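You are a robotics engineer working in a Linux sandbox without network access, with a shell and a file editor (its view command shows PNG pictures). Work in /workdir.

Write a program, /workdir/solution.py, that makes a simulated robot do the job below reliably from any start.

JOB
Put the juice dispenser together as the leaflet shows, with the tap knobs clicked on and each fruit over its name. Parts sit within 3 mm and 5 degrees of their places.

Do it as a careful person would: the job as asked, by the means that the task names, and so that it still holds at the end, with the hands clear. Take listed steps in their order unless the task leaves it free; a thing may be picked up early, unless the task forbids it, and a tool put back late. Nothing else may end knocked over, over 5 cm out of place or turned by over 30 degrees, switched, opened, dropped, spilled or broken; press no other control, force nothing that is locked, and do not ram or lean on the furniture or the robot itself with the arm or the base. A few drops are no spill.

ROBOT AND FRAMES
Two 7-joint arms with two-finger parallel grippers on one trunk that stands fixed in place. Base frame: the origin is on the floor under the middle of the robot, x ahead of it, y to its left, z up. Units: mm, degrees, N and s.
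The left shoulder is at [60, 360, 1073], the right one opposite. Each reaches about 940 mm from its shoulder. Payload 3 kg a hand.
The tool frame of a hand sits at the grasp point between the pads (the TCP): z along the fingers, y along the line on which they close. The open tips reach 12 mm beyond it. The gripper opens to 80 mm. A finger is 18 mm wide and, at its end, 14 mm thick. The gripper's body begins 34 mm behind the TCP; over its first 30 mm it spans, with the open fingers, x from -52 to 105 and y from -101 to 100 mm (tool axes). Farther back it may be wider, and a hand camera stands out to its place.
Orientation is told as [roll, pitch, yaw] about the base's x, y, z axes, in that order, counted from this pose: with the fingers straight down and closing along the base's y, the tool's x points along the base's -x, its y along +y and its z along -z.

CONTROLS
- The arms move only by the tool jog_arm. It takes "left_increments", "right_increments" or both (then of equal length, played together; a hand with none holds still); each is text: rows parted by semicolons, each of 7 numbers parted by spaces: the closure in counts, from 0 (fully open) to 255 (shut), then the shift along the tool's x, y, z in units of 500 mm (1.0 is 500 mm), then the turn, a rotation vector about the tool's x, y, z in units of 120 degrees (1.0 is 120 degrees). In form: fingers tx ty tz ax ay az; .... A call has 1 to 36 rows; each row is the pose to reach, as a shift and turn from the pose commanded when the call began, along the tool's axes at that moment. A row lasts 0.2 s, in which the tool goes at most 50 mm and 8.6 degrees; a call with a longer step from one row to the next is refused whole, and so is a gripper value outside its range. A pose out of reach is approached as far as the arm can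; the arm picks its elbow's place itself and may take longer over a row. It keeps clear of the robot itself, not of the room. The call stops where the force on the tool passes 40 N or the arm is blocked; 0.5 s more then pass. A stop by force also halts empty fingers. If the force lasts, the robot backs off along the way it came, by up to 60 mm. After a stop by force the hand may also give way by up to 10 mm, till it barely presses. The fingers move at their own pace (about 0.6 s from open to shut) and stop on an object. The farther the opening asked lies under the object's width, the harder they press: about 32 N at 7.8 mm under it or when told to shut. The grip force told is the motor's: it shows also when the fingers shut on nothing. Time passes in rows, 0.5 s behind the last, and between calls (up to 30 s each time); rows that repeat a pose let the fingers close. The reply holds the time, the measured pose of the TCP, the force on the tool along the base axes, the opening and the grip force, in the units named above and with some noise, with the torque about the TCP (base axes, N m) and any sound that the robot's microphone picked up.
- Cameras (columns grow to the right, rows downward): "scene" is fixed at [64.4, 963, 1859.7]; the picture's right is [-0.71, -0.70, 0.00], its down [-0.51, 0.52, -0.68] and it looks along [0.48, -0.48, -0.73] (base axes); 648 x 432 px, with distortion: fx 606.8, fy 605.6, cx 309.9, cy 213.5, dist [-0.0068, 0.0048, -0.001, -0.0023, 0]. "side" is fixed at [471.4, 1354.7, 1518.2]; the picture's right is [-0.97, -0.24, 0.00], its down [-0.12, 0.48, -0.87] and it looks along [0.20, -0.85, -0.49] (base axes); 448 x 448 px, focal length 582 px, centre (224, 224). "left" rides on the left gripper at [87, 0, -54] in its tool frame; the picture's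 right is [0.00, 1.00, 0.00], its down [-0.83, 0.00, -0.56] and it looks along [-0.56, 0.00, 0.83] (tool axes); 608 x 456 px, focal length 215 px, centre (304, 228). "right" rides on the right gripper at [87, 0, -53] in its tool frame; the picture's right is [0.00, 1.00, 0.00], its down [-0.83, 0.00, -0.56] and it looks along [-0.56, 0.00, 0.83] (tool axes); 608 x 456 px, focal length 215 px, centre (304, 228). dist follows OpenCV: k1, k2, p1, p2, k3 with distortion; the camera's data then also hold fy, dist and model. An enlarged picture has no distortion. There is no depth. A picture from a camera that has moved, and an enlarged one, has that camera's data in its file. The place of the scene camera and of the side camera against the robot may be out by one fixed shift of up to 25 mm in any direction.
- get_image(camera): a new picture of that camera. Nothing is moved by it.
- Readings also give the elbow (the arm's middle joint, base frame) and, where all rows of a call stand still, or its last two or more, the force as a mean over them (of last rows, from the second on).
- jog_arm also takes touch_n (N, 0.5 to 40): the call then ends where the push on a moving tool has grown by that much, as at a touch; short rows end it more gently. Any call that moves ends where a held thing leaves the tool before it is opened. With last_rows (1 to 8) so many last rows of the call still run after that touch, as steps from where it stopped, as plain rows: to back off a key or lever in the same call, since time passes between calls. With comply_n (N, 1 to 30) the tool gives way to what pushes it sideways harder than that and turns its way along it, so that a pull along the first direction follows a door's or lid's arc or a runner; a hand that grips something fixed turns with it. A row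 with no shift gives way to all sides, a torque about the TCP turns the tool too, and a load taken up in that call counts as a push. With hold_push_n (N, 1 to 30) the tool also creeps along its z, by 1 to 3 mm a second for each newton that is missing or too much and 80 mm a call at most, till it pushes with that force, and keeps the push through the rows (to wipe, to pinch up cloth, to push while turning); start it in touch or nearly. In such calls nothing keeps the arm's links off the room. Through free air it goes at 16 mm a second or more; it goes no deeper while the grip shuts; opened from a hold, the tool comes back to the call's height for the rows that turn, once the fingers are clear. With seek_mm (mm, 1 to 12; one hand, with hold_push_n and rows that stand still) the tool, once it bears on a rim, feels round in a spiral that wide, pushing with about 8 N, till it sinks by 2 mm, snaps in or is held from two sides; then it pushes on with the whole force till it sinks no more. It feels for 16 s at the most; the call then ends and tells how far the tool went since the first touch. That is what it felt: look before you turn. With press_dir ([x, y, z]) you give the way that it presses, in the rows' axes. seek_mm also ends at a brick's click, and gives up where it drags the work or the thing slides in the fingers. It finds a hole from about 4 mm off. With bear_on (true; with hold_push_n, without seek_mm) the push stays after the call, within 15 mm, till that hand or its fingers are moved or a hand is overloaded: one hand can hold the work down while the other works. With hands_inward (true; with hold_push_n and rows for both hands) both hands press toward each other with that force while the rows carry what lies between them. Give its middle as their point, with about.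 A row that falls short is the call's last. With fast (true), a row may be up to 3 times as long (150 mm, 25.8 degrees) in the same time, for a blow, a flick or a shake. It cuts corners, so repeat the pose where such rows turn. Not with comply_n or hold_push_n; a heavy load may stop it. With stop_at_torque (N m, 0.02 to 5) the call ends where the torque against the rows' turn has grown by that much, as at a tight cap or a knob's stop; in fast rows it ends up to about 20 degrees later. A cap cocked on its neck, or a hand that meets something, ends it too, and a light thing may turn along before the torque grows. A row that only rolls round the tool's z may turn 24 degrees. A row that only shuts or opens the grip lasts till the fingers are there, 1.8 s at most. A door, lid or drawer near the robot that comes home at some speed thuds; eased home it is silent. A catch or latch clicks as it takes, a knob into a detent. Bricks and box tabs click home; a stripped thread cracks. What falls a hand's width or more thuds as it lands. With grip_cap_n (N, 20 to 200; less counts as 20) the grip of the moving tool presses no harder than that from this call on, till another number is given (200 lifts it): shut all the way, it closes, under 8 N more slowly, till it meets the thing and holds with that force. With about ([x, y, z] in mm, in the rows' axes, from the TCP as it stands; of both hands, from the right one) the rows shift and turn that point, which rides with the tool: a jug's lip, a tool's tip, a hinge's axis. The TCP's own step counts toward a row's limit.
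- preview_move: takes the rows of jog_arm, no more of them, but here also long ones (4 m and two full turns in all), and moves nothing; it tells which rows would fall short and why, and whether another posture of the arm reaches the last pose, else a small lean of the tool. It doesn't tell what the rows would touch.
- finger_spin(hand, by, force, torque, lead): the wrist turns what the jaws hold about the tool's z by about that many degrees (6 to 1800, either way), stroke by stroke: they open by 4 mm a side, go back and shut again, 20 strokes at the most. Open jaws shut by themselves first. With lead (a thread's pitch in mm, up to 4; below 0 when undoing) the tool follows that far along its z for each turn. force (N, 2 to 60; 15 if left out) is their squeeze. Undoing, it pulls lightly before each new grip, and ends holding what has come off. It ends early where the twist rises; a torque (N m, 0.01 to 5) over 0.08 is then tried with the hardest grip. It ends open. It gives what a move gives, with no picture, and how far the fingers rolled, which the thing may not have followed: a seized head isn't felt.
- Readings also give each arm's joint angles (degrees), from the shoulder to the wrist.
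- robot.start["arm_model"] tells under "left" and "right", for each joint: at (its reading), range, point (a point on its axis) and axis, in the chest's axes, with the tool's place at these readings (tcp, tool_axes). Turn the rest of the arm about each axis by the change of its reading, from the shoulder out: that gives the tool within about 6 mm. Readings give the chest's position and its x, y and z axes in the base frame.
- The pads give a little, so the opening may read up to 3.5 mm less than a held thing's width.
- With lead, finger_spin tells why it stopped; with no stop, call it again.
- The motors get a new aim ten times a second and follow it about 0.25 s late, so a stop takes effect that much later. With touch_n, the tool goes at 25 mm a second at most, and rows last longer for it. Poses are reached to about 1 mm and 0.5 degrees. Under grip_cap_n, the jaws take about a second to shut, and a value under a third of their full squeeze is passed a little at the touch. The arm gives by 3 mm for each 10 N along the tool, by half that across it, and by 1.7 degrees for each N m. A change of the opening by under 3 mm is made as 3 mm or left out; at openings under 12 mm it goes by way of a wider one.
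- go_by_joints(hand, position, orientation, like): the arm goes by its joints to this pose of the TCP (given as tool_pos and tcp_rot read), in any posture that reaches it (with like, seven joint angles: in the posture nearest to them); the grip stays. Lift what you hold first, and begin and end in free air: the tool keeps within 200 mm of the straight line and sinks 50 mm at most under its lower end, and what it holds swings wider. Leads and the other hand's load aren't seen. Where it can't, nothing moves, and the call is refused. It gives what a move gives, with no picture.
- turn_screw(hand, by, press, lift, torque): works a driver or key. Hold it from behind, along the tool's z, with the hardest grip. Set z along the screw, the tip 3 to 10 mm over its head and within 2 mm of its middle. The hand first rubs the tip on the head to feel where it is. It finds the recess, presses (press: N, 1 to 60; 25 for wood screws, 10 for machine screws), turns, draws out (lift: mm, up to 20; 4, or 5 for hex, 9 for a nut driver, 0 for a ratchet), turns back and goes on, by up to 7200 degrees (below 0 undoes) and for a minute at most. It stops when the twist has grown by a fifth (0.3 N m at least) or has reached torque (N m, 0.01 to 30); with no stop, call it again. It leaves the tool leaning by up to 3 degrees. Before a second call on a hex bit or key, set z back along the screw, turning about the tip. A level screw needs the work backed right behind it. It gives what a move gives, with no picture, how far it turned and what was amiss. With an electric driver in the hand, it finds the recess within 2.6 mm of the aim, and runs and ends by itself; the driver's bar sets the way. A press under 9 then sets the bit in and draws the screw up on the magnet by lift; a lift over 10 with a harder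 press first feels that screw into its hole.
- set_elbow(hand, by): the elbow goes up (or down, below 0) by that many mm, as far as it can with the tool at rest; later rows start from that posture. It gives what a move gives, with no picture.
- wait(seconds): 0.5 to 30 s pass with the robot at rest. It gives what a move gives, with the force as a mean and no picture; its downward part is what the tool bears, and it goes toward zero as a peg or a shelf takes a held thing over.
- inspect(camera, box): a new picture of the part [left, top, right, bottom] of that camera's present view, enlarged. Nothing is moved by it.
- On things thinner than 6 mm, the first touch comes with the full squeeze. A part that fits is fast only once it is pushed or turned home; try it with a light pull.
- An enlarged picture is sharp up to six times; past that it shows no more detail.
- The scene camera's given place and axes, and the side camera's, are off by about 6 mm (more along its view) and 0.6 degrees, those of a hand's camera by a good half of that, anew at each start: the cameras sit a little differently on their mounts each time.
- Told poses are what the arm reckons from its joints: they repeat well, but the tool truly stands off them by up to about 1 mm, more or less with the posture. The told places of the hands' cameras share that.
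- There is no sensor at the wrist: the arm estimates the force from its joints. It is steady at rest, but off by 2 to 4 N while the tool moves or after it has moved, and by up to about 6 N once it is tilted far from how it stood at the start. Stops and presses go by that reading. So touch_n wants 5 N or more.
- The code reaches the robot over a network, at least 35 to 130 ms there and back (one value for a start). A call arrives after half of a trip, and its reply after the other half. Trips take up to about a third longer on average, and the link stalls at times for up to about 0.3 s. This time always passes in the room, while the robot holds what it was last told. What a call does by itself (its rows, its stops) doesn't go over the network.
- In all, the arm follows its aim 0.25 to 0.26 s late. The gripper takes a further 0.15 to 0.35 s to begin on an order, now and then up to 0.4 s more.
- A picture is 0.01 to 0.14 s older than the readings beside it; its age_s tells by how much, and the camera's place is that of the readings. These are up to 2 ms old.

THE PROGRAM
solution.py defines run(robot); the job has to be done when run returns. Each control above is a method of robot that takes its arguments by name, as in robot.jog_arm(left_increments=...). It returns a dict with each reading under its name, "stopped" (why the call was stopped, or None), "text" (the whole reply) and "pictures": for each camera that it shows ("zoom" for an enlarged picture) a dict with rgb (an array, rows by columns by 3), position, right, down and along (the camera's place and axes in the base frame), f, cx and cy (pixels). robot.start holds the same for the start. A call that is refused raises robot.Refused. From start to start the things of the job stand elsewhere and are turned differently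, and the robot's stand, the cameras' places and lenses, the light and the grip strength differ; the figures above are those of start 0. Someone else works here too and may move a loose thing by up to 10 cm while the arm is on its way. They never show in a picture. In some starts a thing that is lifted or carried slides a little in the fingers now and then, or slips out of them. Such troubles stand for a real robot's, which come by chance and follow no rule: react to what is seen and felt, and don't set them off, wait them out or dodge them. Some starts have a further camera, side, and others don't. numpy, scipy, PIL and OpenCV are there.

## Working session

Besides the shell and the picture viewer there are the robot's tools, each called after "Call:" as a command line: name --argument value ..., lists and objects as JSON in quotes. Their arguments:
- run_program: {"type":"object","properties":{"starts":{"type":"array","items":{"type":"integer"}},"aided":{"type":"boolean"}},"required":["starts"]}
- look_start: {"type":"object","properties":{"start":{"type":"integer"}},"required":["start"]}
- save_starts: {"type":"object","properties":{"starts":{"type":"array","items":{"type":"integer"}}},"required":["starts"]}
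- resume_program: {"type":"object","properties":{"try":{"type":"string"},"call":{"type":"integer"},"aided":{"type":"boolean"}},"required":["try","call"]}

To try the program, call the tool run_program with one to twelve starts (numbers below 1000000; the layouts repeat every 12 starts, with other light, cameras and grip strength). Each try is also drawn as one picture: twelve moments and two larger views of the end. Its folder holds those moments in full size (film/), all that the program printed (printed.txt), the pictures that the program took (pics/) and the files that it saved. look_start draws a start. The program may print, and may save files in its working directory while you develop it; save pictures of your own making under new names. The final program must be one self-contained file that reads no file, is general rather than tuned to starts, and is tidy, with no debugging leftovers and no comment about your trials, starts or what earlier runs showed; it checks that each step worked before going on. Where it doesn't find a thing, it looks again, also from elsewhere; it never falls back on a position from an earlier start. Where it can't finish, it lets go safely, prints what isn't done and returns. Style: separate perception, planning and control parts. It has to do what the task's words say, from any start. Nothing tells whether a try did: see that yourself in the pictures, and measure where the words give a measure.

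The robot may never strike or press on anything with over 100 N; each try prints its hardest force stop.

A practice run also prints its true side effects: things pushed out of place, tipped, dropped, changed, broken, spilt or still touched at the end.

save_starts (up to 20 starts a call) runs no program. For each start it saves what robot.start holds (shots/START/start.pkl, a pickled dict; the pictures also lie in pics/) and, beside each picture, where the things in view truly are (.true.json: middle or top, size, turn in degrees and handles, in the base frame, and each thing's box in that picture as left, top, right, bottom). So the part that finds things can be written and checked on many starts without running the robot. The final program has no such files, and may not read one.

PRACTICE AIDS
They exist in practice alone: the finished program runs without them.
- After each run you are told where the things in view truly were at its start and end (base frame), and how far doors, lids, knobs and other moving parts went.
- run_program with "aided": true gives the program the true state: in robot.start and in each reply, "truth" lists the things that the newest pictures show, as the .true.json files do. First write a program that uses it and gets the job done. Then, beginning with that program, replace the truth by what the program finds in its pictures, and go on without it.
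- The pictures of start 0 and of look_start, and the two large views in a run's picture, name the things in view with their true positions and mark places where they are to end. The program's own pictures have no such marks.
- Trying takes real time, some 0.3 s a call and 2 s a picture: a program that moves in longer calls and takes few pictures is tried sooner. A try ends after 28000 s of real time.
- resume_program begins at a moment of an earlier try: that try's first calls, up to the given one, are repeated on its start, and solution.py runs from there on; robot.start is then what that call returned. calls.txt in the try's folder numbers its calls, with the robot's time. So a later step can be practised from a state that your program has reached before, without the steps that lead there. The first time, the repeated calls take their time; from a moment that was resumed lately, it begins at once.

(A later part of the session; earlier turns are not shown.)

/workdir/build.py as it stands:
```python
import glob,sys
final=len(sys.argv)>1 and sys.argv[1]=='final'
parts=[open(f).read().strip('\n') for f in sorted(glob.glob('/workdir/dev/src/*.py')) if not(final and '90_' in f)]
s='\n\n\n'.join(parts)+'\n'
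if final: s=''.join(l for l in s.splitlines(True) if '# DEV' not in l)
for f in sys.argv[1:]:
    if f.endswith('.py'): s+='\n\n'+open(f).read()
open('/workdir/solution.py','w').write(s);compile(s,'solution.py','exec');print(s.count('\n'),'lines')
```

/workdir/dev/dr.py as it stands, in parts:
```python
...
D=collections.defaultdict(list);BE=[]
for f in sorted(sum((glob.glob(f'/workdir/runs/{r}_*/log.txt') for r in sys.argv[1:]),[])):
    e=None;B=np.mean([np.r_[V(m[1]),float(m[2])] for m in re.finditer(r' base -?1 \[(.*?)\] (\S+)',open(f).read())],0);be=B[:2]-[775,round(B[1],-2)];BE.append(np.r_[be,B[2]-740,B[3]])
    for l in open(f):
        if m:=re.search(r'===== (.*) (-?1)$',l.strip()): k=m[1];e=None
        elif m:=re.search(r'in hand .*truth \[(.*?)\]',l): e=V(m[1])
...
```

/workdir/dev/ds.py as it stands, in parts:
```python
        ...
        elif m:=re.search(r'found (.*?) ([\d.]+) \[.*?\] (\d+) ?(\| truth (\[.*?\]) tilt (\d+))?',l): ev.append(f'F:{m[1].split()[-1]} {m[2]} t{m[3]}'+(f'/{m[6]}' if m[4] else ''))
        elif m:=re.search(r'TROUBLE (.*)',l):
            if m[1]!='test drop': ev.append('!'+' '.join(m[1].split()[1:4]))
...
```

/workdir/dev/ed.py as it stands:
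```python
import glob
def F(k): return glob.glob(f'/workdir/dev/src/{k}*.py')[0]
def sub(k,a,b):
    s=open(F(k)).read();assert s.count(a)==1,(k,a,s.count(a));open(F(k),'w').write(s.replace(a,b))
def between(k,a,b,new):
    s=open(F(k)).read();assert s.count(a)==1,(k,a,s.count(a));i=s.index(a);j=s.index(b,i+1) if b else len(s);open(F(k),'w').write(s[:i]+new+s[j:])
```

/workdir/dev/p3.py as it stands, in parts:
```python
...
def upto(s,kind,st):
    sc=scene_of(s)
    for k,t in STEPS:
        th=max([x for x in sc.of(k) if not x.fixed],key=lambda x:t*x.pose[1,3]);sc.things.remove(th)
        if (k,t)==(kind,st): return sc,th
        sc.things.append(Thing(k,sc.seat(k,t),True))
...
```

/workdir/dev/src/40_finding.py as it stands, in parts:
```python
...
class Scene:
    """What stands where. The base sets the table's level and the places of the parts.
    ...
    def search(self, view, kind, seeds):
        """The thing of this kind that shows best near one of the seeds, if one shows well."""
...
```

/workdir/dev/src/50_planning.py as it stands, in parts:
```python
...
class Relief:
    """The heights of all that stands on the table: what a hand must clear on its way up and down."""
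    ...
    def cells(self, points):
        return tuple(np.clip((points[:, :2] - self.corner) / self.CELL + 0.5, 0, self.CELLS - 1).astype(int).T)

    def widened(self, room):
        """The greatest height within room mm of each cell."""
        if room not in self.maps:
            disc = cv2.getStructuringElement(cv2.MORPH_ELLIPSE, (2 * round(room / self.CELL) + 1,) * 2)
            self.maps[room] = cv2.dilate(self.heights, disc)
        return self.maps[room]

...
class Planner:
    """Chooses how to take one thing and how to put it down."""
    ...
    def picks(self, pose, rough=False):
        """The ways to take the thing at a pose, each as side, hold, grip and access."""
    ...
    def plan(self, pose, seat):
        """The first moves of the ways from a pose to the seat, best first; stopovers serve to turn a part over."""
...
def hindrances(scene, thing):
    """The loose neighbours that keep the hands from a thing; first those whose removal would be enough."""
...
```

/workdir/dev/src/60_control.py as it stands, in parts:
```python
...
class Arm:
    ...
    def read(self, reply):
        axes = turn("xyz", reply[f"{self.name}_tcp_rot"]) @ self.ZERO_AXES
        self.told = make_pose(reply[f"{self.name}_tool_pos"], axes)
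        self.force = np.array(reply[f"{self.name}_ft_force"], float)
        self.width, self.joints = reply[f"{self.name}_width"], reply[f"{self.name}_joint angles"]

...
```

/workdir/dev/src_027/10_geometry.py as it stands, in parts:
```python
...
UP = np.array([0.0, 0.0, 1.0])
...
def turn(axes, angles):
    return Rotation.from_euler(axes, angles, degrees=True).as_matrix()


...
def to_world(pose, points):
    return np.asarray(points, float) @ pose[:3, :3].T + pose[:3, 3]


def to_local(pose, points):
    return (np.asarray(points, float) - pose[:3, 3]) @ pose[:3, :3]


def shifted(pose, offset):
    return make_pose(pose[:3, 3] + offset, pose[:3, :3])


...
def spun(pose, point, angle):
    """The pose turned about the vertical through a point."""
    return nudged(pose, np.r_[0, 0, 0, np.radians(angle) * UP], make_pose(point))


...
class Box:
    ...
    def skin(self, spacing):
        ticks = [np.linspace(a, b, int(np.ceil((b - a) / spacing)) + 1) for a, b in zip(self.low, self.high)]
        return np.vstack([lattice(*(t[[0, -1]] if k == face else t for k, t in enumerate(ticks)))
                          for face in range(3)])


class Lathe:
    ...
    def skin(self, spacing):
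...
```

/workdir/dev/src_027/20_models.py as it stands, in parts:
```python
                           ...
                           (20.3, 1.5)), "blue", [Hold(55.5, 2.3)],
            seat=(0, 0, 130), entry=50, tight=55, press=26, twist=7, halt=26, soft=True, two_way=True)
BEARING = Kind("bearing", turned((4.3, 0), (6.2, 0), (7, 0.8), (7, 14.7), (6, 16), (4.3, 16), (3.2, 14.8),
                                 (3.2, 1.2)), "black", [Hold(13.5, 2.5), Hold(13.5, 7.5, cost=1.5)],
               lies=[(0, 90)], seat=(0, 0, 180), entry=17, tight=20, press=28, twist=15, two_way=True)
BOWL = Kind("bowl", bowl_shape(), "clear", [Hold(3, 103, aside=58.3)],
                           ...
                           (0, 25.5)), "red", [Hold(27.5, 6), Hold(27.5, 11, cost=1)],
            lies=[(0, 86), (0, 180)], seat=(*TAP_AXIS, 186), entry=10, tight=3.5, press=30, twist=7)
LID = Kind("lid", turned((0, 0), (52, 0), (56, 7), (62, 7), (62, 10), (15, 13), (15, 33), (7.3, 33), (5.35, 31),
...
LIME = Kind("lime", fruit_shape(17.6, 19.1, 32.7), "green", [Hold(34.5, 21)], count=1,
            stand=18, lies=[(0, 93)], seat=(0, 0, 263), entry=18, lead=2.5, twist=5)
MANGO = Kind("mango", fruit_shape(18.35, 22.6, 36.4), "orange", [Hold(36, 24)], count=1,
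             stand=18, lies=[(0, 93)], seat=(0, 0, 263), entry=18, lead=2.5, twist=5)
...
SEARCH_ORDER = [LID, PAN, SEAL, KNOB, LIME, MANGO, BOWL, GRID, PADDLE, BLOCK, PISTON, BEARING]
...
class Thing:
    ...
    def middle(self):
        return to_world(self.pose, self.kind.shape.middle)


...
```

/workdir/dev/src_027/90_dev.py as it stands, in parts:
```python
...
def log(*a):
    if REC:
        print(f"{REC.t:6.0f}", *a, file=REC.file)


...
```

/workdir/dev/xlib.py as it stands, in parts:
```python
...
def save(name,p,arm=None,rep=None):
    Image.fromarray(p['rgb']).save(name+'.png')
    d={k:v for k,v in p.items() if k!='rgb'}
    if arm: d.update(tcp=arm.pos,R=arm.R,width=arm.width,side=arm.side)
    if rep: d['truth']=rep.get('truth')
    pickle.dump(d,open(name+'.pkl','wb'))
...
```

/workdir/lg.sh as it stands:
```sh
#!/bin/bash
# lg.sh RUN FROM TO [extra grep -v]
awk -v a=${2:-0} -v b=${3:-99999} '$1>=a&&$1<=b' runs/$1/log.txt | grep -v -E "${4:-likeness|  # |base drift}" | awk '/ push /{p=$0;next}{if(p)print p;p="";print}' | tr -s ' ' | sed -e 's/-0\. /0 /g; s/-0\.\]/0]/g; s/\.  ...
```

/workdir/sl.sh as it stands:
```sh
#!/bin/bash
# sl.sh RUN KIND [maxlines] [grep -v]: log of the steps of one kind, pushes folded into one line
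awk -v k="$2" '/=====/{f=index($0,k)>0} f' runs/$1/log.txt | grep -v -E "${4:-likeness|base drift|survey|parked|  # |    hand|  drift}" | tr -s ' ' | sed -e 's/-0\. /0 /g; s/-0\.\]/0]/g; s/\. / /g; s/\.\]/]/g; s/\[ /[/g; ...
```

View /workdir/runs/028_start45/film.png

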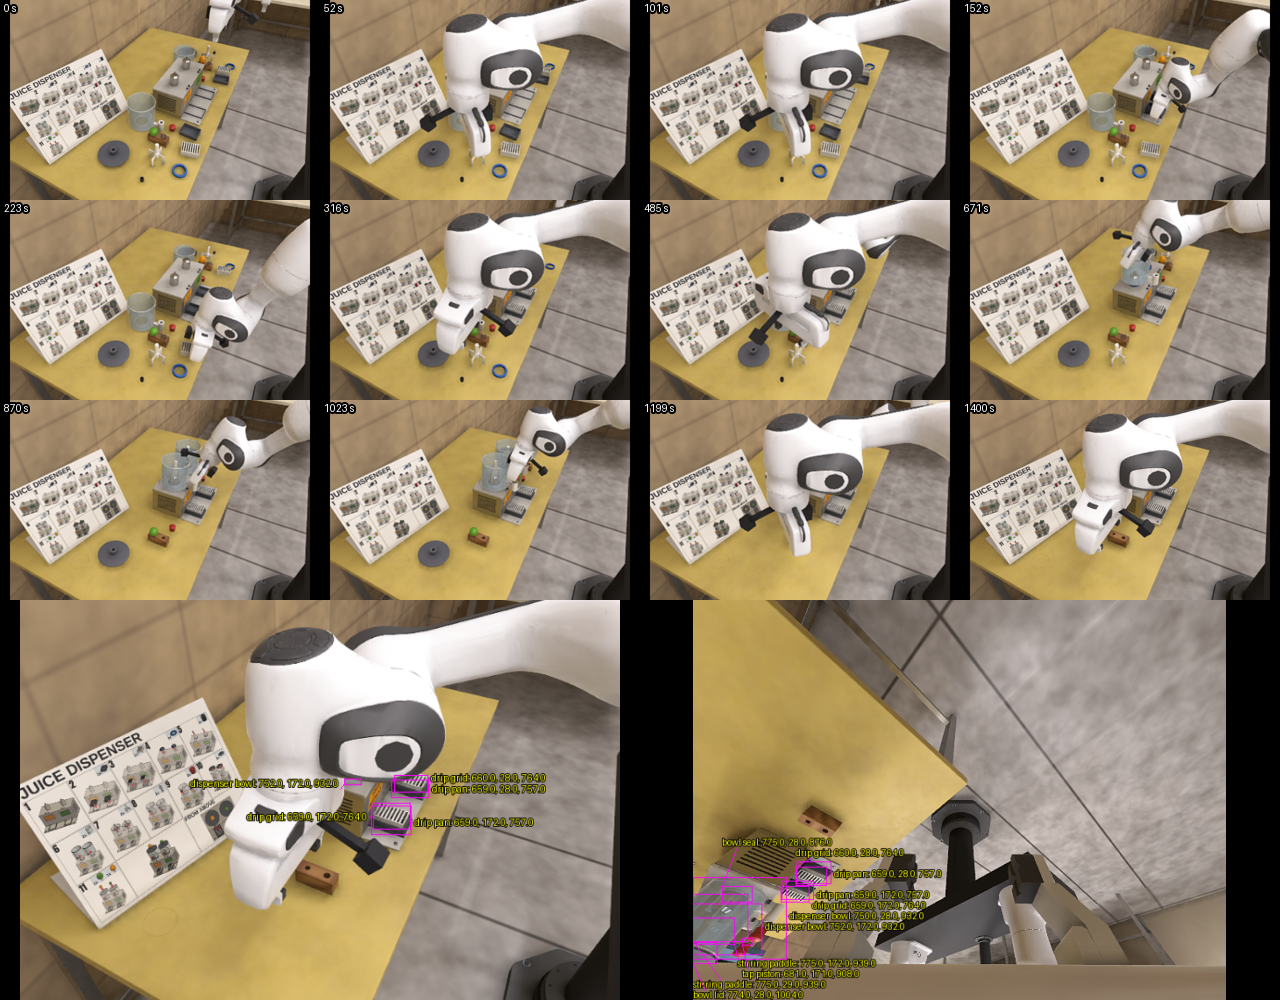

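```bash
cd /workdir; ls runs/028_start36/pics | tail -8; cat > dev/ends.py <<'E'
# ends.py RUN : the last two pictures (knobs; lids and fruit) of each try
import sys,glob
from PIL import Image,ImageDraw
R=sorted(sum((glob.glob(f'/workdir/runs/{r}_*') for r in sys.argv[1:]),[]));w,h=266,200
M=Image.new('RGB',(w*6,h*((len(R)+2)//3)))
for k,r in enumerate(R):
    P=sorted(glob.glob(r+'/pics/*.png'))[-2:]
    for j,p in enumerate(P):
        im=Image.open(p).convert('RGB').resize((w,h),Image.LANCZOS);ImageDraw.Draw(im).text((3,3),r.split('start')[-1],fill=(255,255,255));M.paste(im,((k%3*2+j)*w,k//3*h))
M.save('/tmp/m.png')
E
python3 dev/ends.py 028; ./lg.sh 028_start42 324 372 | head -20
```

```text
747_zoom.json
747_zoom.png
750_zoom.json
750_zoom.png
751_zoom.json
751_zoom.png
752_zoom.json
752_zoom.png
 324 seat [0 0] [0.96 0.96]
 324 left d -0.0 
 324 ===== seal 1
 334 parked -1 [-38 19 15 93 -5 69 -22]
 334 move 1 [593 502 756 15 12] [0 12] 0.5 0 0 69.5
 346 track d[0.2 -0.4 0] r[0 0 0] 
 352 ! stopped in row 1 (left hand): the force on the tool passed its limit at 40 N (the readings are from ['stopped in row 1 (left hand): the force on the tool passed its limit at 40 N (the
 352 grip 39.3 [-16 34 1 131 -5 3 -175]
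 360 hand 0.97 d[0 0.1 -0.3] r[0 0.1 0.1]
 360 hand 0.97 d[0.1 0.1 -0.3] r[0 0.2 0.1]
 360 hand 0.97 d[0 0.1 -0.2] r[0 0.1 0.1]
 360 in hand d[0 0.1 -0.3] r[0 0.1 0.1] 
 360 drift d[0 0 0] r[0 0 0]
 365 above [10 36 6 90 -10 43 -159] 
```

View /tmp/m.png

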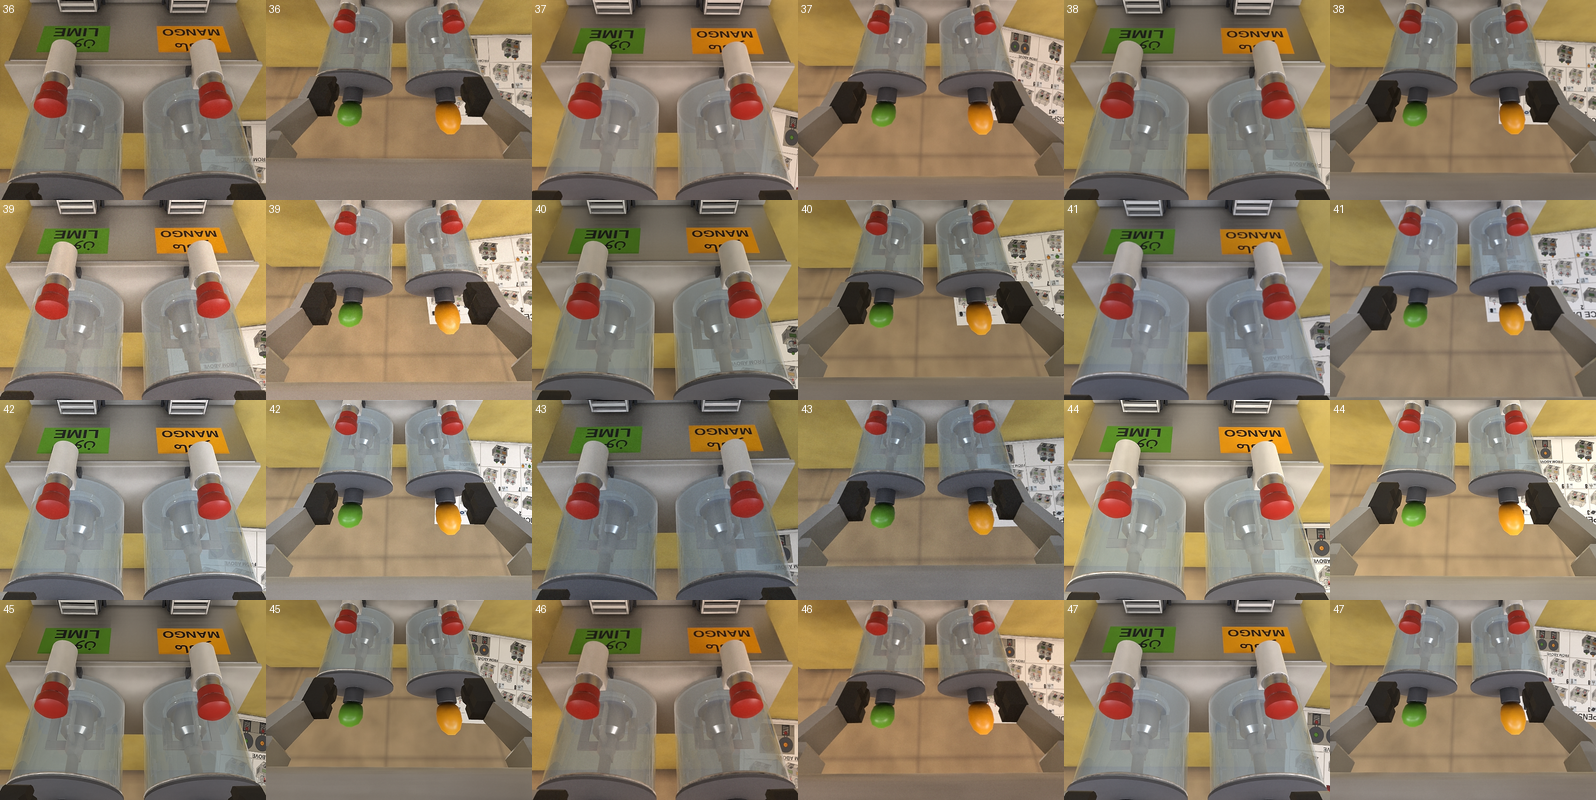

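```bash
cd /workdir; X="likeness|overlook|parked|suspect|untwist|  ->|  fallen|    hand|  # "; ./sl.sh 028_start45 "knob 1" 30 "$X|above"; ./sl.sh 028_start45 "lime" 30 "$X|above|drift"; ./sl.sh 028_start37 "bearing 1" 30 "$X|above|drift" | tail -8; grep " base " runs/028_start42/log.txt; cat > dev/sm.py <<'E'
# sm.py RUN : troubles, retries and margins of each try
import re,glob,sys,collections
for f in sorted(sum((glob.glob(f'/workdir/runs/{r}_*/log.txt') for r in sys.argv[1:]),[])):
    ev=[];n=collections.Counter();low=[];step=''
    for l in open(f):
        if m:=re.search(r'===== (.*)',l): step=m[1].replace('drip ','').replace(' ','')
        elif m:=re.search(r'TROUBLE (.*)',l): ev.append(f'{step}!'+' '.join(m[1].split()[1:4]))
        elif '  drift' in l: n[step]+=1
        elif 'passed its limit' in l: ev.append(step+':'+re.search(r'at (\d+) N',l)[1]+'N')
        elif m:=re.search(r'  gone (.*?) \[',l): ev.append(f'{step}:gone {m[1]}')
        elif m:=re.search(r'  seat \[.*?\] \[(.*?)\]',l):
            s=max(map(float,m[1].split()))
            if s<.6: low.append(f'{step} {s}')
    print(f.split('/')[-2][4:],ev,{k:v for k,v in n.items() if v>1},low)
E
python3 dev/sm.py 028
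```

```text
 962 ===== knob 1
 974 move 1 [709 321 764 105 -10] [180 -10] 2.2 0 1 41.5
 982 track d[0.3 -0.7 0] r[0 0 0] 
 989 grip 27.0 [11 44 -9 103 29 34 -94]
 995 in hand d[0.1 0 -1.2] r[0 0.1 0] 
 995 drift d[-0.3 -0.6 0] r[0 0 0]
 1001 ! touch
   push 953.3:3,1,0 953.2:-2,2,9 w26.8
 1002 gap 4.0 False
 1005 in hand d[0.1 0 -0.1] r[0 0.1 0] 
 1005 drift d[0 -0.5 0] r[0 0 0]
 1012 ! touch
   push 953.1:1,2,1 953.1:0,2,9 w26.8
 1013 gap 4.0 False
 1016 in hand d[0.1 0 -0.1] r[0 0.1 0] 
 1016 drift d[0.1 -0.7 0] r[0 0 0]
 1023 ! touch
   push 953.2:1,2,1 953:0,1,9 w26.8
 1025 gap 3.9 False
 1028 in hand d[0.1 0 -0.1] r[0 0.1 0] 
 1028 drift d[2.7 -0.7 0] r[0 0 0]
 1034 ! touch
   push 960.1:-1,0,0 955.1:0,0,-1 952.9:0,2,4 952.4:-1,0,8 952.4:-1,0,10 w27.0
 1040 gap 3.4 False
   push 952.4:-1,0,10 950.5:-4,0,14 w27.0
 1044 ! None ['heard: snap']
 1044 gap 0.6 True
 1048 seat [0.9 1.1 9.7 10.7 0] [0.97 0.97 0.41 0.45 0.97]
 1048 left d 0.8688459238304631 
 1234 ===== lime -1
 1245 move 1 [755 405 793 0 22] [-15 22] 0.2 0 0 48.5
 1252 track d[0.2 -0.1 0] r[0 0 0] 
 1258 grip 34.0 [-27 47 21 104 -45 13 -153]
 1264 ! LEFT TOOL
 1264 TROUBLE it slipped out of the fingers
 1281 found lime 0.67 [697 270 758] 99 
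 1281 ===== lime -1
 1281 move 1 [696 271 762 105 -30] [16 -13] 17.9 6.7 rough 66.0
 1304 track d[0 -1.3 0] r[0 0 2.4] 
 1311 grip 49.0 [-24 48 30 110 21 20 -96]
 1317 in hand d[0 0.3 -0.2] r[0 0 0] 
 1334 found lime 0.7 [709 538 756] 82 
 1334 ===== lime -1
 1334 move 1 [711 528 759 104 38] [150 -44] 1.6 0 0 48.5
 1346 track d[-0.7 0.9 0] r[0 0 0.4] 
 1351 grip 33.5 [-148 -68 133 90 10 46 -79]
 1361 in hand d[-0.1 0.2 0.4] r[-0.1 -0.2 0.1] 
   push 1039:2,5,0 1038.5:2,4,6 w33.5
 1368 gap -0.3 False
 1373 seat [0 0] [0.58 0.69]
 1373 left d -0.0 
 484 ! touch
   push 945.8:1,0,1 944.6:0,0,6 943.2:-3,2,6 941.9:0,-1,6 940.3:-2,0,7 939.3:0,0,6 937.9:-1,-1,8 936.8:0,1,6 935.4:-1,0,6 935.4:-2,1,9 w13.2
 505 gap 0.1 False
   push 935.4:-2,1,9 935.3:-2,2,16 935.1:-5,3,23 w13.2
 510 ! stopped in row 4 (left hand): the force on the tool passed its limit at 40 N (the readings are from ['stopped in row 4 (left hand): the force o
 510 gap -1.0 False
 514 seat [-0.7 2 6.8 14 15.9 19.7 0] [0.94 0.48 0.3 0.27 0.23 0.15 0.93]
 514 left d -0.6942029103341838 
    33 base 1 [774.27  99.04 739.51] -0.21 [180.61 178.38 175.35]
    33 base -1 [774.95  99.32 740.22] -0.08 [170.97 170.38 165.56]
start36 ['pan1!is no longer'] {'pan1': 2} []
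start37 ['bearing1:40N', 'bearing-1:40N'] {} []
start38 ['bowl-1!is no longer'] {} []
start39 [] {} []
start40 ['grid-1!slipped out of'] {} []
start41 [] {} []
start42 ['grid1!slipped out of', 'seal1:40N'] {} []
start43 ['grid1!is no longer'] {} []
start44 [] {} []
start45 ['seal-1!is no longer', 'lime-1!slipped out of'] {'knob1': 4} []
start46 ['bearing1:40N'] {} []
start47 ['bearing1!is no longer'] {} []
```

```bash
cd /workdir; for f in runs/0{1,2}*/log.txt; do awk -v n=$f '/=====/{if(p&&c>2)print substr(n,6,11),p; p="";c=0;k=$3} k=="knob" && / gap /{p=p" "$3 ($4=="True"?"*":"");c++}' $f; done | head -30; cat runs/02[2-8]*/log.txt | awk '/=====/{k=$3;c=0} k=="knob" && / gap / && !c++ {print $3}' | sort -n | tr '\n' ' '; ./sl.sh 028_start45 "piston 1" 30 "likeness|  # |    hand|above"; ./sl.sh 028_start39 "knob -1" 30 "likeness|  # |    hand|above"
```

```text
028_start45  4.0 4.0 3.9 3.4 0.6*
-0.6 -0.5 -0.3 -0.3 -0.2 -0.1 -0.0 0.1 0.1 0.2 0.2 0.3 0.4 0.4 0.5 0.5 0.6 0.8 1.0 1.0 1.0 1.2 1.3 1.3 1.3 1.3 1.3 1.4 1.4 1.4 1.4 1.4 1.4 1.4 1.4 1.5 1.5 1.5 1.6 1.6 1.6 1.6 1.7 1.7 1.7 1.7 1.7 1.8 1.8 1.9 2.1 2.1 2.9 3.4 4.0  810 ===== piston 1
 821 parked -1 [-31 18 7 93 -2 69 -158]
 821 move 1 [711 405 791 0 22] [0 22] 0.9 0 0 35.5
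 832 track d[-0.3 0 0] r[0 0 0] 
 839 grip 21.0 [-12 39 6 117 -14 3 -174]
 845 in hand d[0.3 0.1 -0.1] r[0 0.3 0] 
 845 drift d[0.7 -0.3 0] r[0 0 0]
 851 ! touch
   push 961.2:0,3,0 957.5:1,0,3 954.1:-2,2,5 951.4:1,3,4 949:2,2,6 946.2:1,2,4 943.6:2,2,6 941.2:-2,1,4 938:-1,1,4 935.5:-2,0,3 932.4:0,2,5 929.7:1,2,5 929.6:0,2,8 w21.0
 888 gap -0.5 False
   push 929.6:0,2,8 929.6:-1,4,10 w21.0
 889 gap -0.5 False
 893 seat [2 3 9.2 11.7 14.1 19.5 23.5 28.8 31.6 33.9 0] [0.93 0.91 0.53 0.5 0.39 0.06 0.01 0.05 0.06 0.07 0.77]
 893 left d 2.047809837135901 
 938 ===== knob -1
 947 parked 1 [14 25 -47 92 19 71 -37]
 947 untwist [14 25 -47 92 19 71 -37]
 949 -> [-24 18 -1 93 0 70 -25]
 949 move -1 [708 -85 761 -120 -30] [-150 -30] 5.5 0 0 41.5
 960 track d[-0.3 0.5 0] r[0 0 0] 
 967 grip 26.7 [14 49 11 99 50 14 -88]
 972 in hand d[0 0 -0.2] r[0 -0.1 0] 
 972 drift d[-0.8 -0.2 0] r[0 0 0]
 978 ! touch
   push 956.3:3,0,-1 950.8:4,1,0 949.7:4,-1,7 949.5:1,0,8 w26.7
 983 gap 3.4 False
   push 949.5:1,0,8 948.2:0,-2,16 w26.7
 986 ! None ['heard: snap']
 986 gap -0.5 True
 990 seat [0.9 1.1 8.6 11.5 0] [0.88 0.95 0.22 0.35 0.96]
 990 left d -2.523847797419876e-11 
```

```bash
cd /workdir; awk '$2>344 && $2<356' runs/028_start42/calls.txt; cat > solution.py <<'E'
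import numpy as np
def run(robot):
    def show(tag,r): print(tag,np.round(r['left_tool_pos'],1),np.round(r['left_ft_force']),r['left_width'],r['left_grasp_force'],(r.get('stopped') or '')[:70])
    def jog(w,up=0,n=3,**k):
        c=255*(1-w/80);z=-up*np.cos(np.radians(12))/500;x=up*np.sin(np.radians(12))/500
        r=robot.jog_arm(left_increments=';'.join([f'{c} {x} 0 {z} 0 0 0']*n),**k);show(f'w{w} up{up}',r)
    show('start',robot.start)
    for up in (0,1,1):
        jog(69.5,up);jog(39.5);jog(39.5);jog(69.5)
    jog(69.5,-2)
    for w in (58,52,46,40): jog(w)
E
```

```text
183 344.8 s jog_arm
184 345.8 s jog_arm
185 345.9 s inspect
186 347.1 s jog_arm
187 348.1 s jog_arm
188 349.1 s jog_arm
189 350.9 s jog_arm
190 352.0 s jog_arm
191 353.2 s jog_arm
```

Call:
resume_program --try "028_start42" --call 189

```text
start 42: the program ran to its end; ended at 376 s after 17 calls; force stops 0; side effects: twin seal mango is still touched; picture: runs/029_start42/film.png
truly, at the start (base frame, mm): drip pan middle [612.0, 320.0, 751.0], turned -89.0 degrees; drip grid middle [626.0, 403.0, 754.0], turned -73.0 degrees; bowl seal middle [593.0, 502.0, 746.0], turned -87.0 degrees; paddle bearing middle [688.0, 558.0, 748.0], turned -112.0 degrees; dispenser bowl middle [826.0, 340.0, 802.0], turned -90.0 degrees; stirring paddle middle [716.0, 492.0, 790.0], turned -91.0 degrees; bowl lid middle [881.0, 494.0, 756.0], turned -73.0 degrees; tap piston middle [713.0, 405.0, 769.0], turned -90.0 degrees; mango topper middle [757.0, -205.0, 787.0], turned -90.0 degrees; drip pan middle [612.0, -103.0, 751.0], turned -109.0 degrees; drip grid middle [640.0, -188.0, 754.0], turned -94.0 degrees; bowl seal middle [607.0, -275.0, 746.0], turned -70.0 degrees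; paddle bearing middle [655.0, -405.0, 748.0], turned -100.0 degrees; dispenser bowl middle [826.0, -140.0, 802.0], turned -90.0 degrees; stirring paddle middle [732.0, -318.0, 790.0], turned -80.0 degrees; bowl lid middle [911.0, -326.0, 756.0], turned -118.0 degrees
truly, at the end (base frame, mm): drip pan middle [660.0, 171.0, 757.0], turned -90.0 degrees; drip grid middle [660.0, 171.0, 764.0], turned -90.0 degrees; bowl seal middle [593.0, 502.0, 746.0], turned -89.0 degrees; paddle bearing middle [688.0, 558.0, 748.0], turned -112.0 degrees; dispenser bowl middle [826.0, 340.0, 802.0], turned -90.0 degrees; stirring paddle middle [716.0, 492.0, 790.0], turned -91.0 degrees; bowl lid middle [881.0, 494.0, 756.0], turned -73.0 degrees; tap piston middle [713.0, 405.0, 769.0], turned -90.0 degrees; mango topper middle [757.0, -205.0, 787.0], turned -90.0 degrees; drip pan middle [659.0, 28.0, 757.0], turned -90.0 degrees; drip grid middle [660.0, 28.0, 764.0], turned -90.0 degrees; bowl seal middle [607.0, -275.0, 746.0], turned -70.0 degrees; paddle bearing middle [655.0, -405.0, 748.0], turned -100.0 degrees; dispenser bowl middle [826.0, -140.0, 802.0], turned -90.0 degrees; stirring paddle middle [732.0, -318.0, 790.0], turned -80.0 degrees; bowl lid middle [911.0, -326.0, 756.0], turned -118.0 degrees
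start [592.9 502.2 756. ] [0. 2. 2.] 69.9 0.1 
w69.5 up0 [592.9 502.2 756. ] [0. 2. 2.] 69.9 0.0 
w39.5 up0 [593.1 502.4 756.6] [-1.  2.  4.] 39.3 6.0 stopped in row 2 (left hand): the held thing left the tool; the comman
w39.5 up0 [593.  502.4 756.6] [0. 2. 2.] 39.3 7.0 
w69.5 up0 [593.  502.4 756.6] [0. 2. 2.] 69.3 0.1 
w69.5 up1 [592.9 502.3 757.9] [0. 2. 1.] 69.3 0.0 
w39.5 up0 [592.9 502.2 758.4] [0. 1. 3.] 40.8 5.1 
w39.5 up0 [592.9 502.2 758.4] [0. 1. 2.] 40.8 5.6 
w69.5 up0 [592.9 502.2 757.4] [0. 1. 1.] 69.6 0.1 
w69.5 up1 [592.9 502.2 758.7] [ 1.  1. -0.] 69.6 0.1 
w39.5 up0 [593.  502.  759.6] [1. 0. 2.] 37.8 7.9 
w39.5 up0 [593.1 502.1 759.6] [1. 0. 2.] 37.8 7.6 
w69.5 up0 [593.4 502.2 758.6] [1. 1. 1.] 69.9 0.1 
w69.5 up-2 [593.2 502.1 756.5] [0. 0. 1.] 69.9 0.0 
w58 up0 [593.2 502.1 756.5] [0. 0. 2.] 57.9 0.0 
w52 up0 [593.2 502.  756.8] [1. 0. 2.] 52.2 0.8 
w46 up0 [593.  501.9 757. ] [0. 1. 1.] 45.9 2.8 
w40 up0 [593.1 501.9 757.1] [-0.  1.  2.] 41.7 6.0 stopped in row 1 (left hand): the held thing left the tool; the comman
```

```bash
cd /workdir; for f in runs/0{1,2}*/log.txt; do awk -v n=$f '/=====/{k=$3" "$4} /passed its limit/{match($0,/at [0-9]+ N/);printf "%s %s %s; ", substr(n,6,11),k,substr($0,RSTART+3,RLENGTH-3)}' $f; done | fold -w 200; echo; cat runs/0{1,2}*/log.txt | awk '/=====/{k=$3} k=="seal" && / grip /' | wc -l
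```

```text
014_start2/ seal -1 40 N; 017_start7/ seal  40 N; 019_start2/ seal -1 40 N; 022_start16 knob -1 56 N; 022_start21 seal -1 40 N; 025_start16 bowl 1 40 N; 025_start16 bowl 1 40 N; 025_start16 bowl 1 40 
N; 025_start16 bowl 1 40 N; 025_start16 bowl 1 53 N; 025_start16 bowl 1 53 N; 025_start16 bowl 1 40 N; 025_start16 bowl 1 40 N; 025_start16 bowl 1 47 N; 025_start16 bowl 1 47 N; 025_start16 bowl 1 41 
N; 025_start16 bowl 1 41 N; 025_start16 bowl 1 40 N; 025_start16 bowl 1 40 N; 025_start16 bowl 1 40 N; 025_start16 bowl 1 40 N; 027_start12 bearing 1 64 N; 027_start12 bearing 1 64 N; 027_start12 bear
ing 1 56 N; 027_start12 bearing 1 56 N; 027_start12 bearing 1 40 N; 027_start12 bearing 1 40 N; 027_start12 bearing 1 44 N; 027_start12 bearing 1 44 N; 027_start12 piston 1 50 N; 027_start12 piston 1 
50 N; 027_start12 piston 1 44 N; 027_start12 piston 1 44 N; 027_start12 piston 1 51 N; 027_start12 piston 1 51 N; 027_start12 piston 1 46 N; 027_start12 piston 1 46 N; 027_start12 piston 1 40 N; 027_s
tart12 piston 1 40 N; 027_start12 piston 1 43 N; 027_start12 piston 1 43 N; 027_start12 piston 1 40 N; 027_start12 piston 1 40 N; 027_start12 piston 1 46 N; 028_start37 bearing 1 40 N; 028_start37 bea
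ring -1 40 N; 028_start42 seal 1 40 N; 028_start46 bearing 1 40 N; 
204
```

```bash
cd /workdir; cat > /tmp/e.py <<'E'
exec(open('/workdir/dev/ed.py').read())
sub('20','entry=10, tight=3.5, press=30','entry=10, tight=5.5, press=30')
sub('20','tight=20, press=28','tight=20, press=23')
sub('20','tight=55, press=26','tight=55, press=24')
E
python3 /tmp/e.py; python3 build.py final; cat dev/p2.py; for s in 36 38 43 45 47; do awk '/TROUBLE it is no longer/{f=1; print "  from", m} /  *move /{m=$0} f&&/  found/{print;f=0}' runs/028_start$s/log.txt | tr -s ' ' | cut -c1-70 | tr '\n' ' '; echo; done
```

```text
2265 lines
exec(open('/workdir/dev/p1.py').read())
rng=np.random.default_rng(int(sys.argv[1]));N=int(sys.argv[2])
def upto(s,kind,st):
    sc=scene_of(s)
    for k,t in STEPS:
        th=max([x for x in sc.of(k) if not x.fixed],key=lambda x:t*x.pose[1,3]);sc.things.remove(th)
        if (k,t)==(kind,st): return sc,th
        sc.things.append(Thing(k,sc.seat(k,t),True))
for name in sys.argv[3:]:
  kind=[k for k in SEARCH_ORDER if k.name.endswith(name)][0]
  for i in range(N):
    s=rng.integers(12);st=1 if kind is MANGO else -1 if kind is LIME else rng.choice([1,-1]);sc,th=upto(s,kind,st);R=Relief(sc)
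    rests=[r for r in kind.rests if tilt(r)>10];rest=rests[i%len(rests)]
    while 1:
        xy=[rng.uniform(-190,80),st*rng.uniform(150,450),0];yaw=rng.uniform(0,360)
        pose=make_pose(to_world(sc.base,xy),turn('z',yaw))@rest
        if R.depth(to_world(pose,kind.shape.skin(6)),20)<1: break
    t=time.time();T=Thing(kind,pose);sc.things.append(T);out=[]
    for n in range(5):
        M=Planner(sc,kind,[T]).plan(T.pose,sc.seat(kind,st))
        if not M: out.append('NONE');break
        m=M[0];out.append(f"[{m.side} h{kind.holds.index(m.hold)} {m.pick.stance[3]:.0f}/{m.pick.stance[4]:.0f}>{m.place.stance[3]:.0f}/{m.place.stance[4]:.0f} t{tilt(m.goal.pose):.0f} c{m.cost:.0f}]")
        if not m.goal.onward: break
        T.pose=m.goal.pose
    print(name,s,st,np.round(xy[:2]),'tilt %.0f az %.0f'%(tilt(pose),azimuth(pose[:3,2])),*out,'%.0fs'%(time.time()-t),flush=True)
 from 65 move 1 [597. 276. 762. 182. -10.] [180. -10.] 4.1 0 4 16.5  92 found drip pan 0.93 [585. 288. 751.] 0  
 from 649 move -1 [ 849. -300. 857. -0. 22.] [-0. 22.] 0.1 0 0 17.0  664 found bowl 0.89 [ 885. -252. 802.] 0  
 from 138 move 1 [621. 469. 773. 181. -10.] [180. -10.] 2.1 0 1 62.0  159 found drip grid 0.86 [597. 392. 754.] 0  
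 from 414 move -1 [ 605. -285. 756. -90. 22.] [15. 22.] 2.2 0 0 69.5  429 found seal 0.92 [ 579. -223. 745.] 0  
 from 464 move 1 [612. 544. 756. 15. 12.] [15. 12.] 1.3 0 0 27.5  479 found bearing 0.92 [587. 476. 748.] 0  
```

```bash
cd /workdir; cat > dev/p4.py <<'E'
# p4.py N kind... : a part moved by up to 10 cm in a shuffled layout; is there a plan?
exec(open('/workdir/dev/p3.py').read())
def free(sc,th,pose,room):
    pts=to_world(pose,th.kind.shape.skin(4));R=Relief(sc,[th])
    return R.widened(room)[R.cells(pts)].max()<sc.table+1 and to_local(sc.base,pts)[:,0].min()>-228
def moved(kind,seed):
    rng=np.random.default_rng(seed)
    s=rng.integers(12);st=1 if kind is MANGO else -1 if kind is LIME else rng.choice([1,-1]);sc,th=upto(s,kind,st);sc.things.append(th)
    for _ in range(30):
        pose=shifted(spun(th.pose,th.middle,rng.uniform(-30,30)),turn('z',rng.uniform(0,360))@[rng.uniform(40,100),0,0])
        if free(sc,th,pose,8): th.pose=pose;break
    return s,sc,th,sc.seat(kind,st)
if sys.argv[0].endswith('p4.py'):
 N=int(sys.argv[1])
 for name in sys.argv[2:]:
  kind=[k for k in SEARCH_ORDER if k.name.endswith(name)][0];t=time.time();bad=[];costs=[]
  for i in range(N):
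    s,sc,T,seat=moved(kind,i);M=Planner(sc,kind,[T]).plan(T.pose,shifted(seat,kind.halt*UP))
    if M: costs.append(round(M[0].cost))
    else:
        e=Scene(sc.base);e.things=[]
        bad.append(f"{i}/L{s}:{'crowd' if Planner(e,kind).picks(T.pose) else 'reach'}{np.round(T.middle[:2]).astype(int).tolist()}{[h.kind.name for h in hindrances(sc,T)[:1]]}")
  print(name,len(bad),'/',N,*bad,sorted(costs)[-8:],'%.0fs'%(time.time()-t),flush=True)
E
(timeout 560 python3 dev/p4.py 40 lid bowl pan seal > /tmp/a.txt & timeout 560 python3 dev/p4.py 40 bearing knob paddle grid > /tmp/b.txt; wait); cat /tmp/a.txt /tmp/b.txt
```

```text
lid 6 / 40 1/L5:reach[954, -253][] 12/L7:reach[920, 661][] 16/L6:reach[961, -292][] 22/L9:reach[929, 586][] 26/L10:reach[949, 446][] 37/L1:reach[1002, -361][] [3, 3, 4, 4, 5, 5, 7, 8] 69s
bowl 0 / 40 [2, 2, 3, 3, 3, 3, 4, 4] 56s
pan 0 / 40 [4, 4, 4, 5, 5, 5, 7, 15] 154s
seal 1 / 40 37/L1:crowd[727, -358]['paddle'] [2, 2, 2, 2, 2, 2, 3, 7] 94s
bearing 2 / 40 7/L11:crowd[695, -300]['paddle'] 35/L1:crowd[733, 347]['paddle'] [4, 4, 5, 6, 7, 8, 10, 22] 144s
knob 1 / 40 16/L6:crowd[748, -72][] [3, 3, 4, 5, 6, 10, 16, 16] 225s
paddle 0 / 40 [2, 2, 2, 3, 3, 3, 3, 10] 66s
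grid 0 / 40 [3, 3, 4, 4, 5, 8, 9, 13] 81s
```

```bash
cd /workdir; for f in runs/0{1[4-9],2[0-8]}*/log.txt; do awk -v n=$f '/DROP/{d=1} /RESULT/{d=0} !d&&/TROUBLE (it is no longer|things have)/&&!c{f=1;c=1; printf "%s %s", substr(n,15,2), m} /  *move /{m=$0;sub(/.*move -?1/,"",m);m=substr(m,1,14)} f&&/  found/{sub(/.*found/,"");print " ->" substr($0,1,36);f=0}' $f | tr -s ' '; done | sort -u -k1,1n
```

```text
0/ [ 610. -97. 11 [849. 399. 857/ [616. 546. 7511 [ 863. -197. 2/ [846. 425. 7612 [ 610. -96. 13 [606. 295. 7715 [ 718. -409. 16 [ 709. -398. 22 [ 618. -203. 23 [ 619. -184. 20 [617. 385. 77 -> drip grid 0.89 [591. 326. 753.] 0 |
13 [ 654. -165. -> knob 0.88 [ 651. -160. 752.] 0 
14 [ 617. -288. -> drip grid 0.87 [ 616. -195. 754.] 
15 [599. 489. 75 -> seal 0.98 [595. 399. 746.] 0 | trut
16 [743. 508. 75 -> paddle 0.66 [654. 485. 790.] 0 | tr
17 [ 587. -98. -> drip pan 0.85 [607. -79. 751.] 180 
21 [821. 391. 85 -> bowl 0.92 [856. 348. 802.] 0 | trut
22 [ 596. -393. -> seal 0.93 [ 596. -313. 746.] 0 | t
36 [597. 276. 76 -> drip pan 0.93 [585. 288. 751.] 0 
38 [ 849. -300. -> bowl 0.89 [ 885. -252. 802.] 0 
43 [621. 469. 77 -> drip grid 0.86 [597. 392. 754.] 0 
45 [ 605. -285. -> seal 0.92 [ 579. -223. 745.] 0 
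47 [612. 544. 75 -> bearing 0.92 [587. 476. 748.] 0 
```

```bash
cd /workdir; cat > dev/lint.py <<'E'
import ast,re,collections
s=open('/workdir/solution.py').read();T=ast.parse(s)
for i,l in enumerate(s.split('\n'),1):
    if len(l)>120: print('long',i,len(l),l.strip()[:125])
words=collections.Counter(re.findall(r'\w+',s))
for n in ast.walk(T):
    names=[]
    if isinstance(n,(ast.FunctionDef,ast.ClassDef)): names=[n.name]
    elif isinstance(n,ast.Name) and isinstance(n.ctx,ast.Store): names=[n.id]
    elif isinstance(n,ast.Attribute) and isinstance(n.ctx,ast.Store): names=[n.attr]
    elif isinstance(n,ast.alias): names=[n.asname or n.name]
    for x in names:
        if words[x]<2: print('unused',x)
    if isinstance(n,ast.FunctionDef):
        st={a.id for a in ast.walk(n) if isinstance(a,ast.Name) and isinstance(a.ctx,ast.Store)}|{a.arg for a in n.args.args}
        ld={a.id for a in ast.walk(n) if isinstance(a,ast.Name) and isinstance(a.ctx,ast.Load)}
        if st-ld-{'_'}: print('unused local',n.name,st-ld-{'_'})
        if n.end_lineno-n.lineno>32: print('long function',n.name,n.end_lineno-n.lineno)
E
python3 dev/lint.py
```

```text
long 464 122 poses = [make_pose(axes=turn("zy", angles)) @ make_pose(-self.shape.middle) for angles in [*standing, *self.lies]]
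long 933 121 """Coarse pictures of a thing in all attitudes to the line of sight: its edges, and its body against its surround."""
long 983 121 colour = blank_out(view.mask(self.kind.colour), view, [thing for thing in things if thing.kind is self.kind])
long 1083 121 if likeness(view, kind, pose, blockers)[0] < 0.42 and Outline(view, kind.shape, pose, blockers).support() < 0.55:
long 1302 125 return [spot + SEARCH_HEIGHT * UP + reach * turn("z", angle) @ away for reach, angle in ((40, 0), (150, 55), (150, -55))]
long function calibrate 33
unused local outline {'eye'}
unused local outline {'eye'}
unused local calibrate {'self'}
unused local set_down {'kind'}
```

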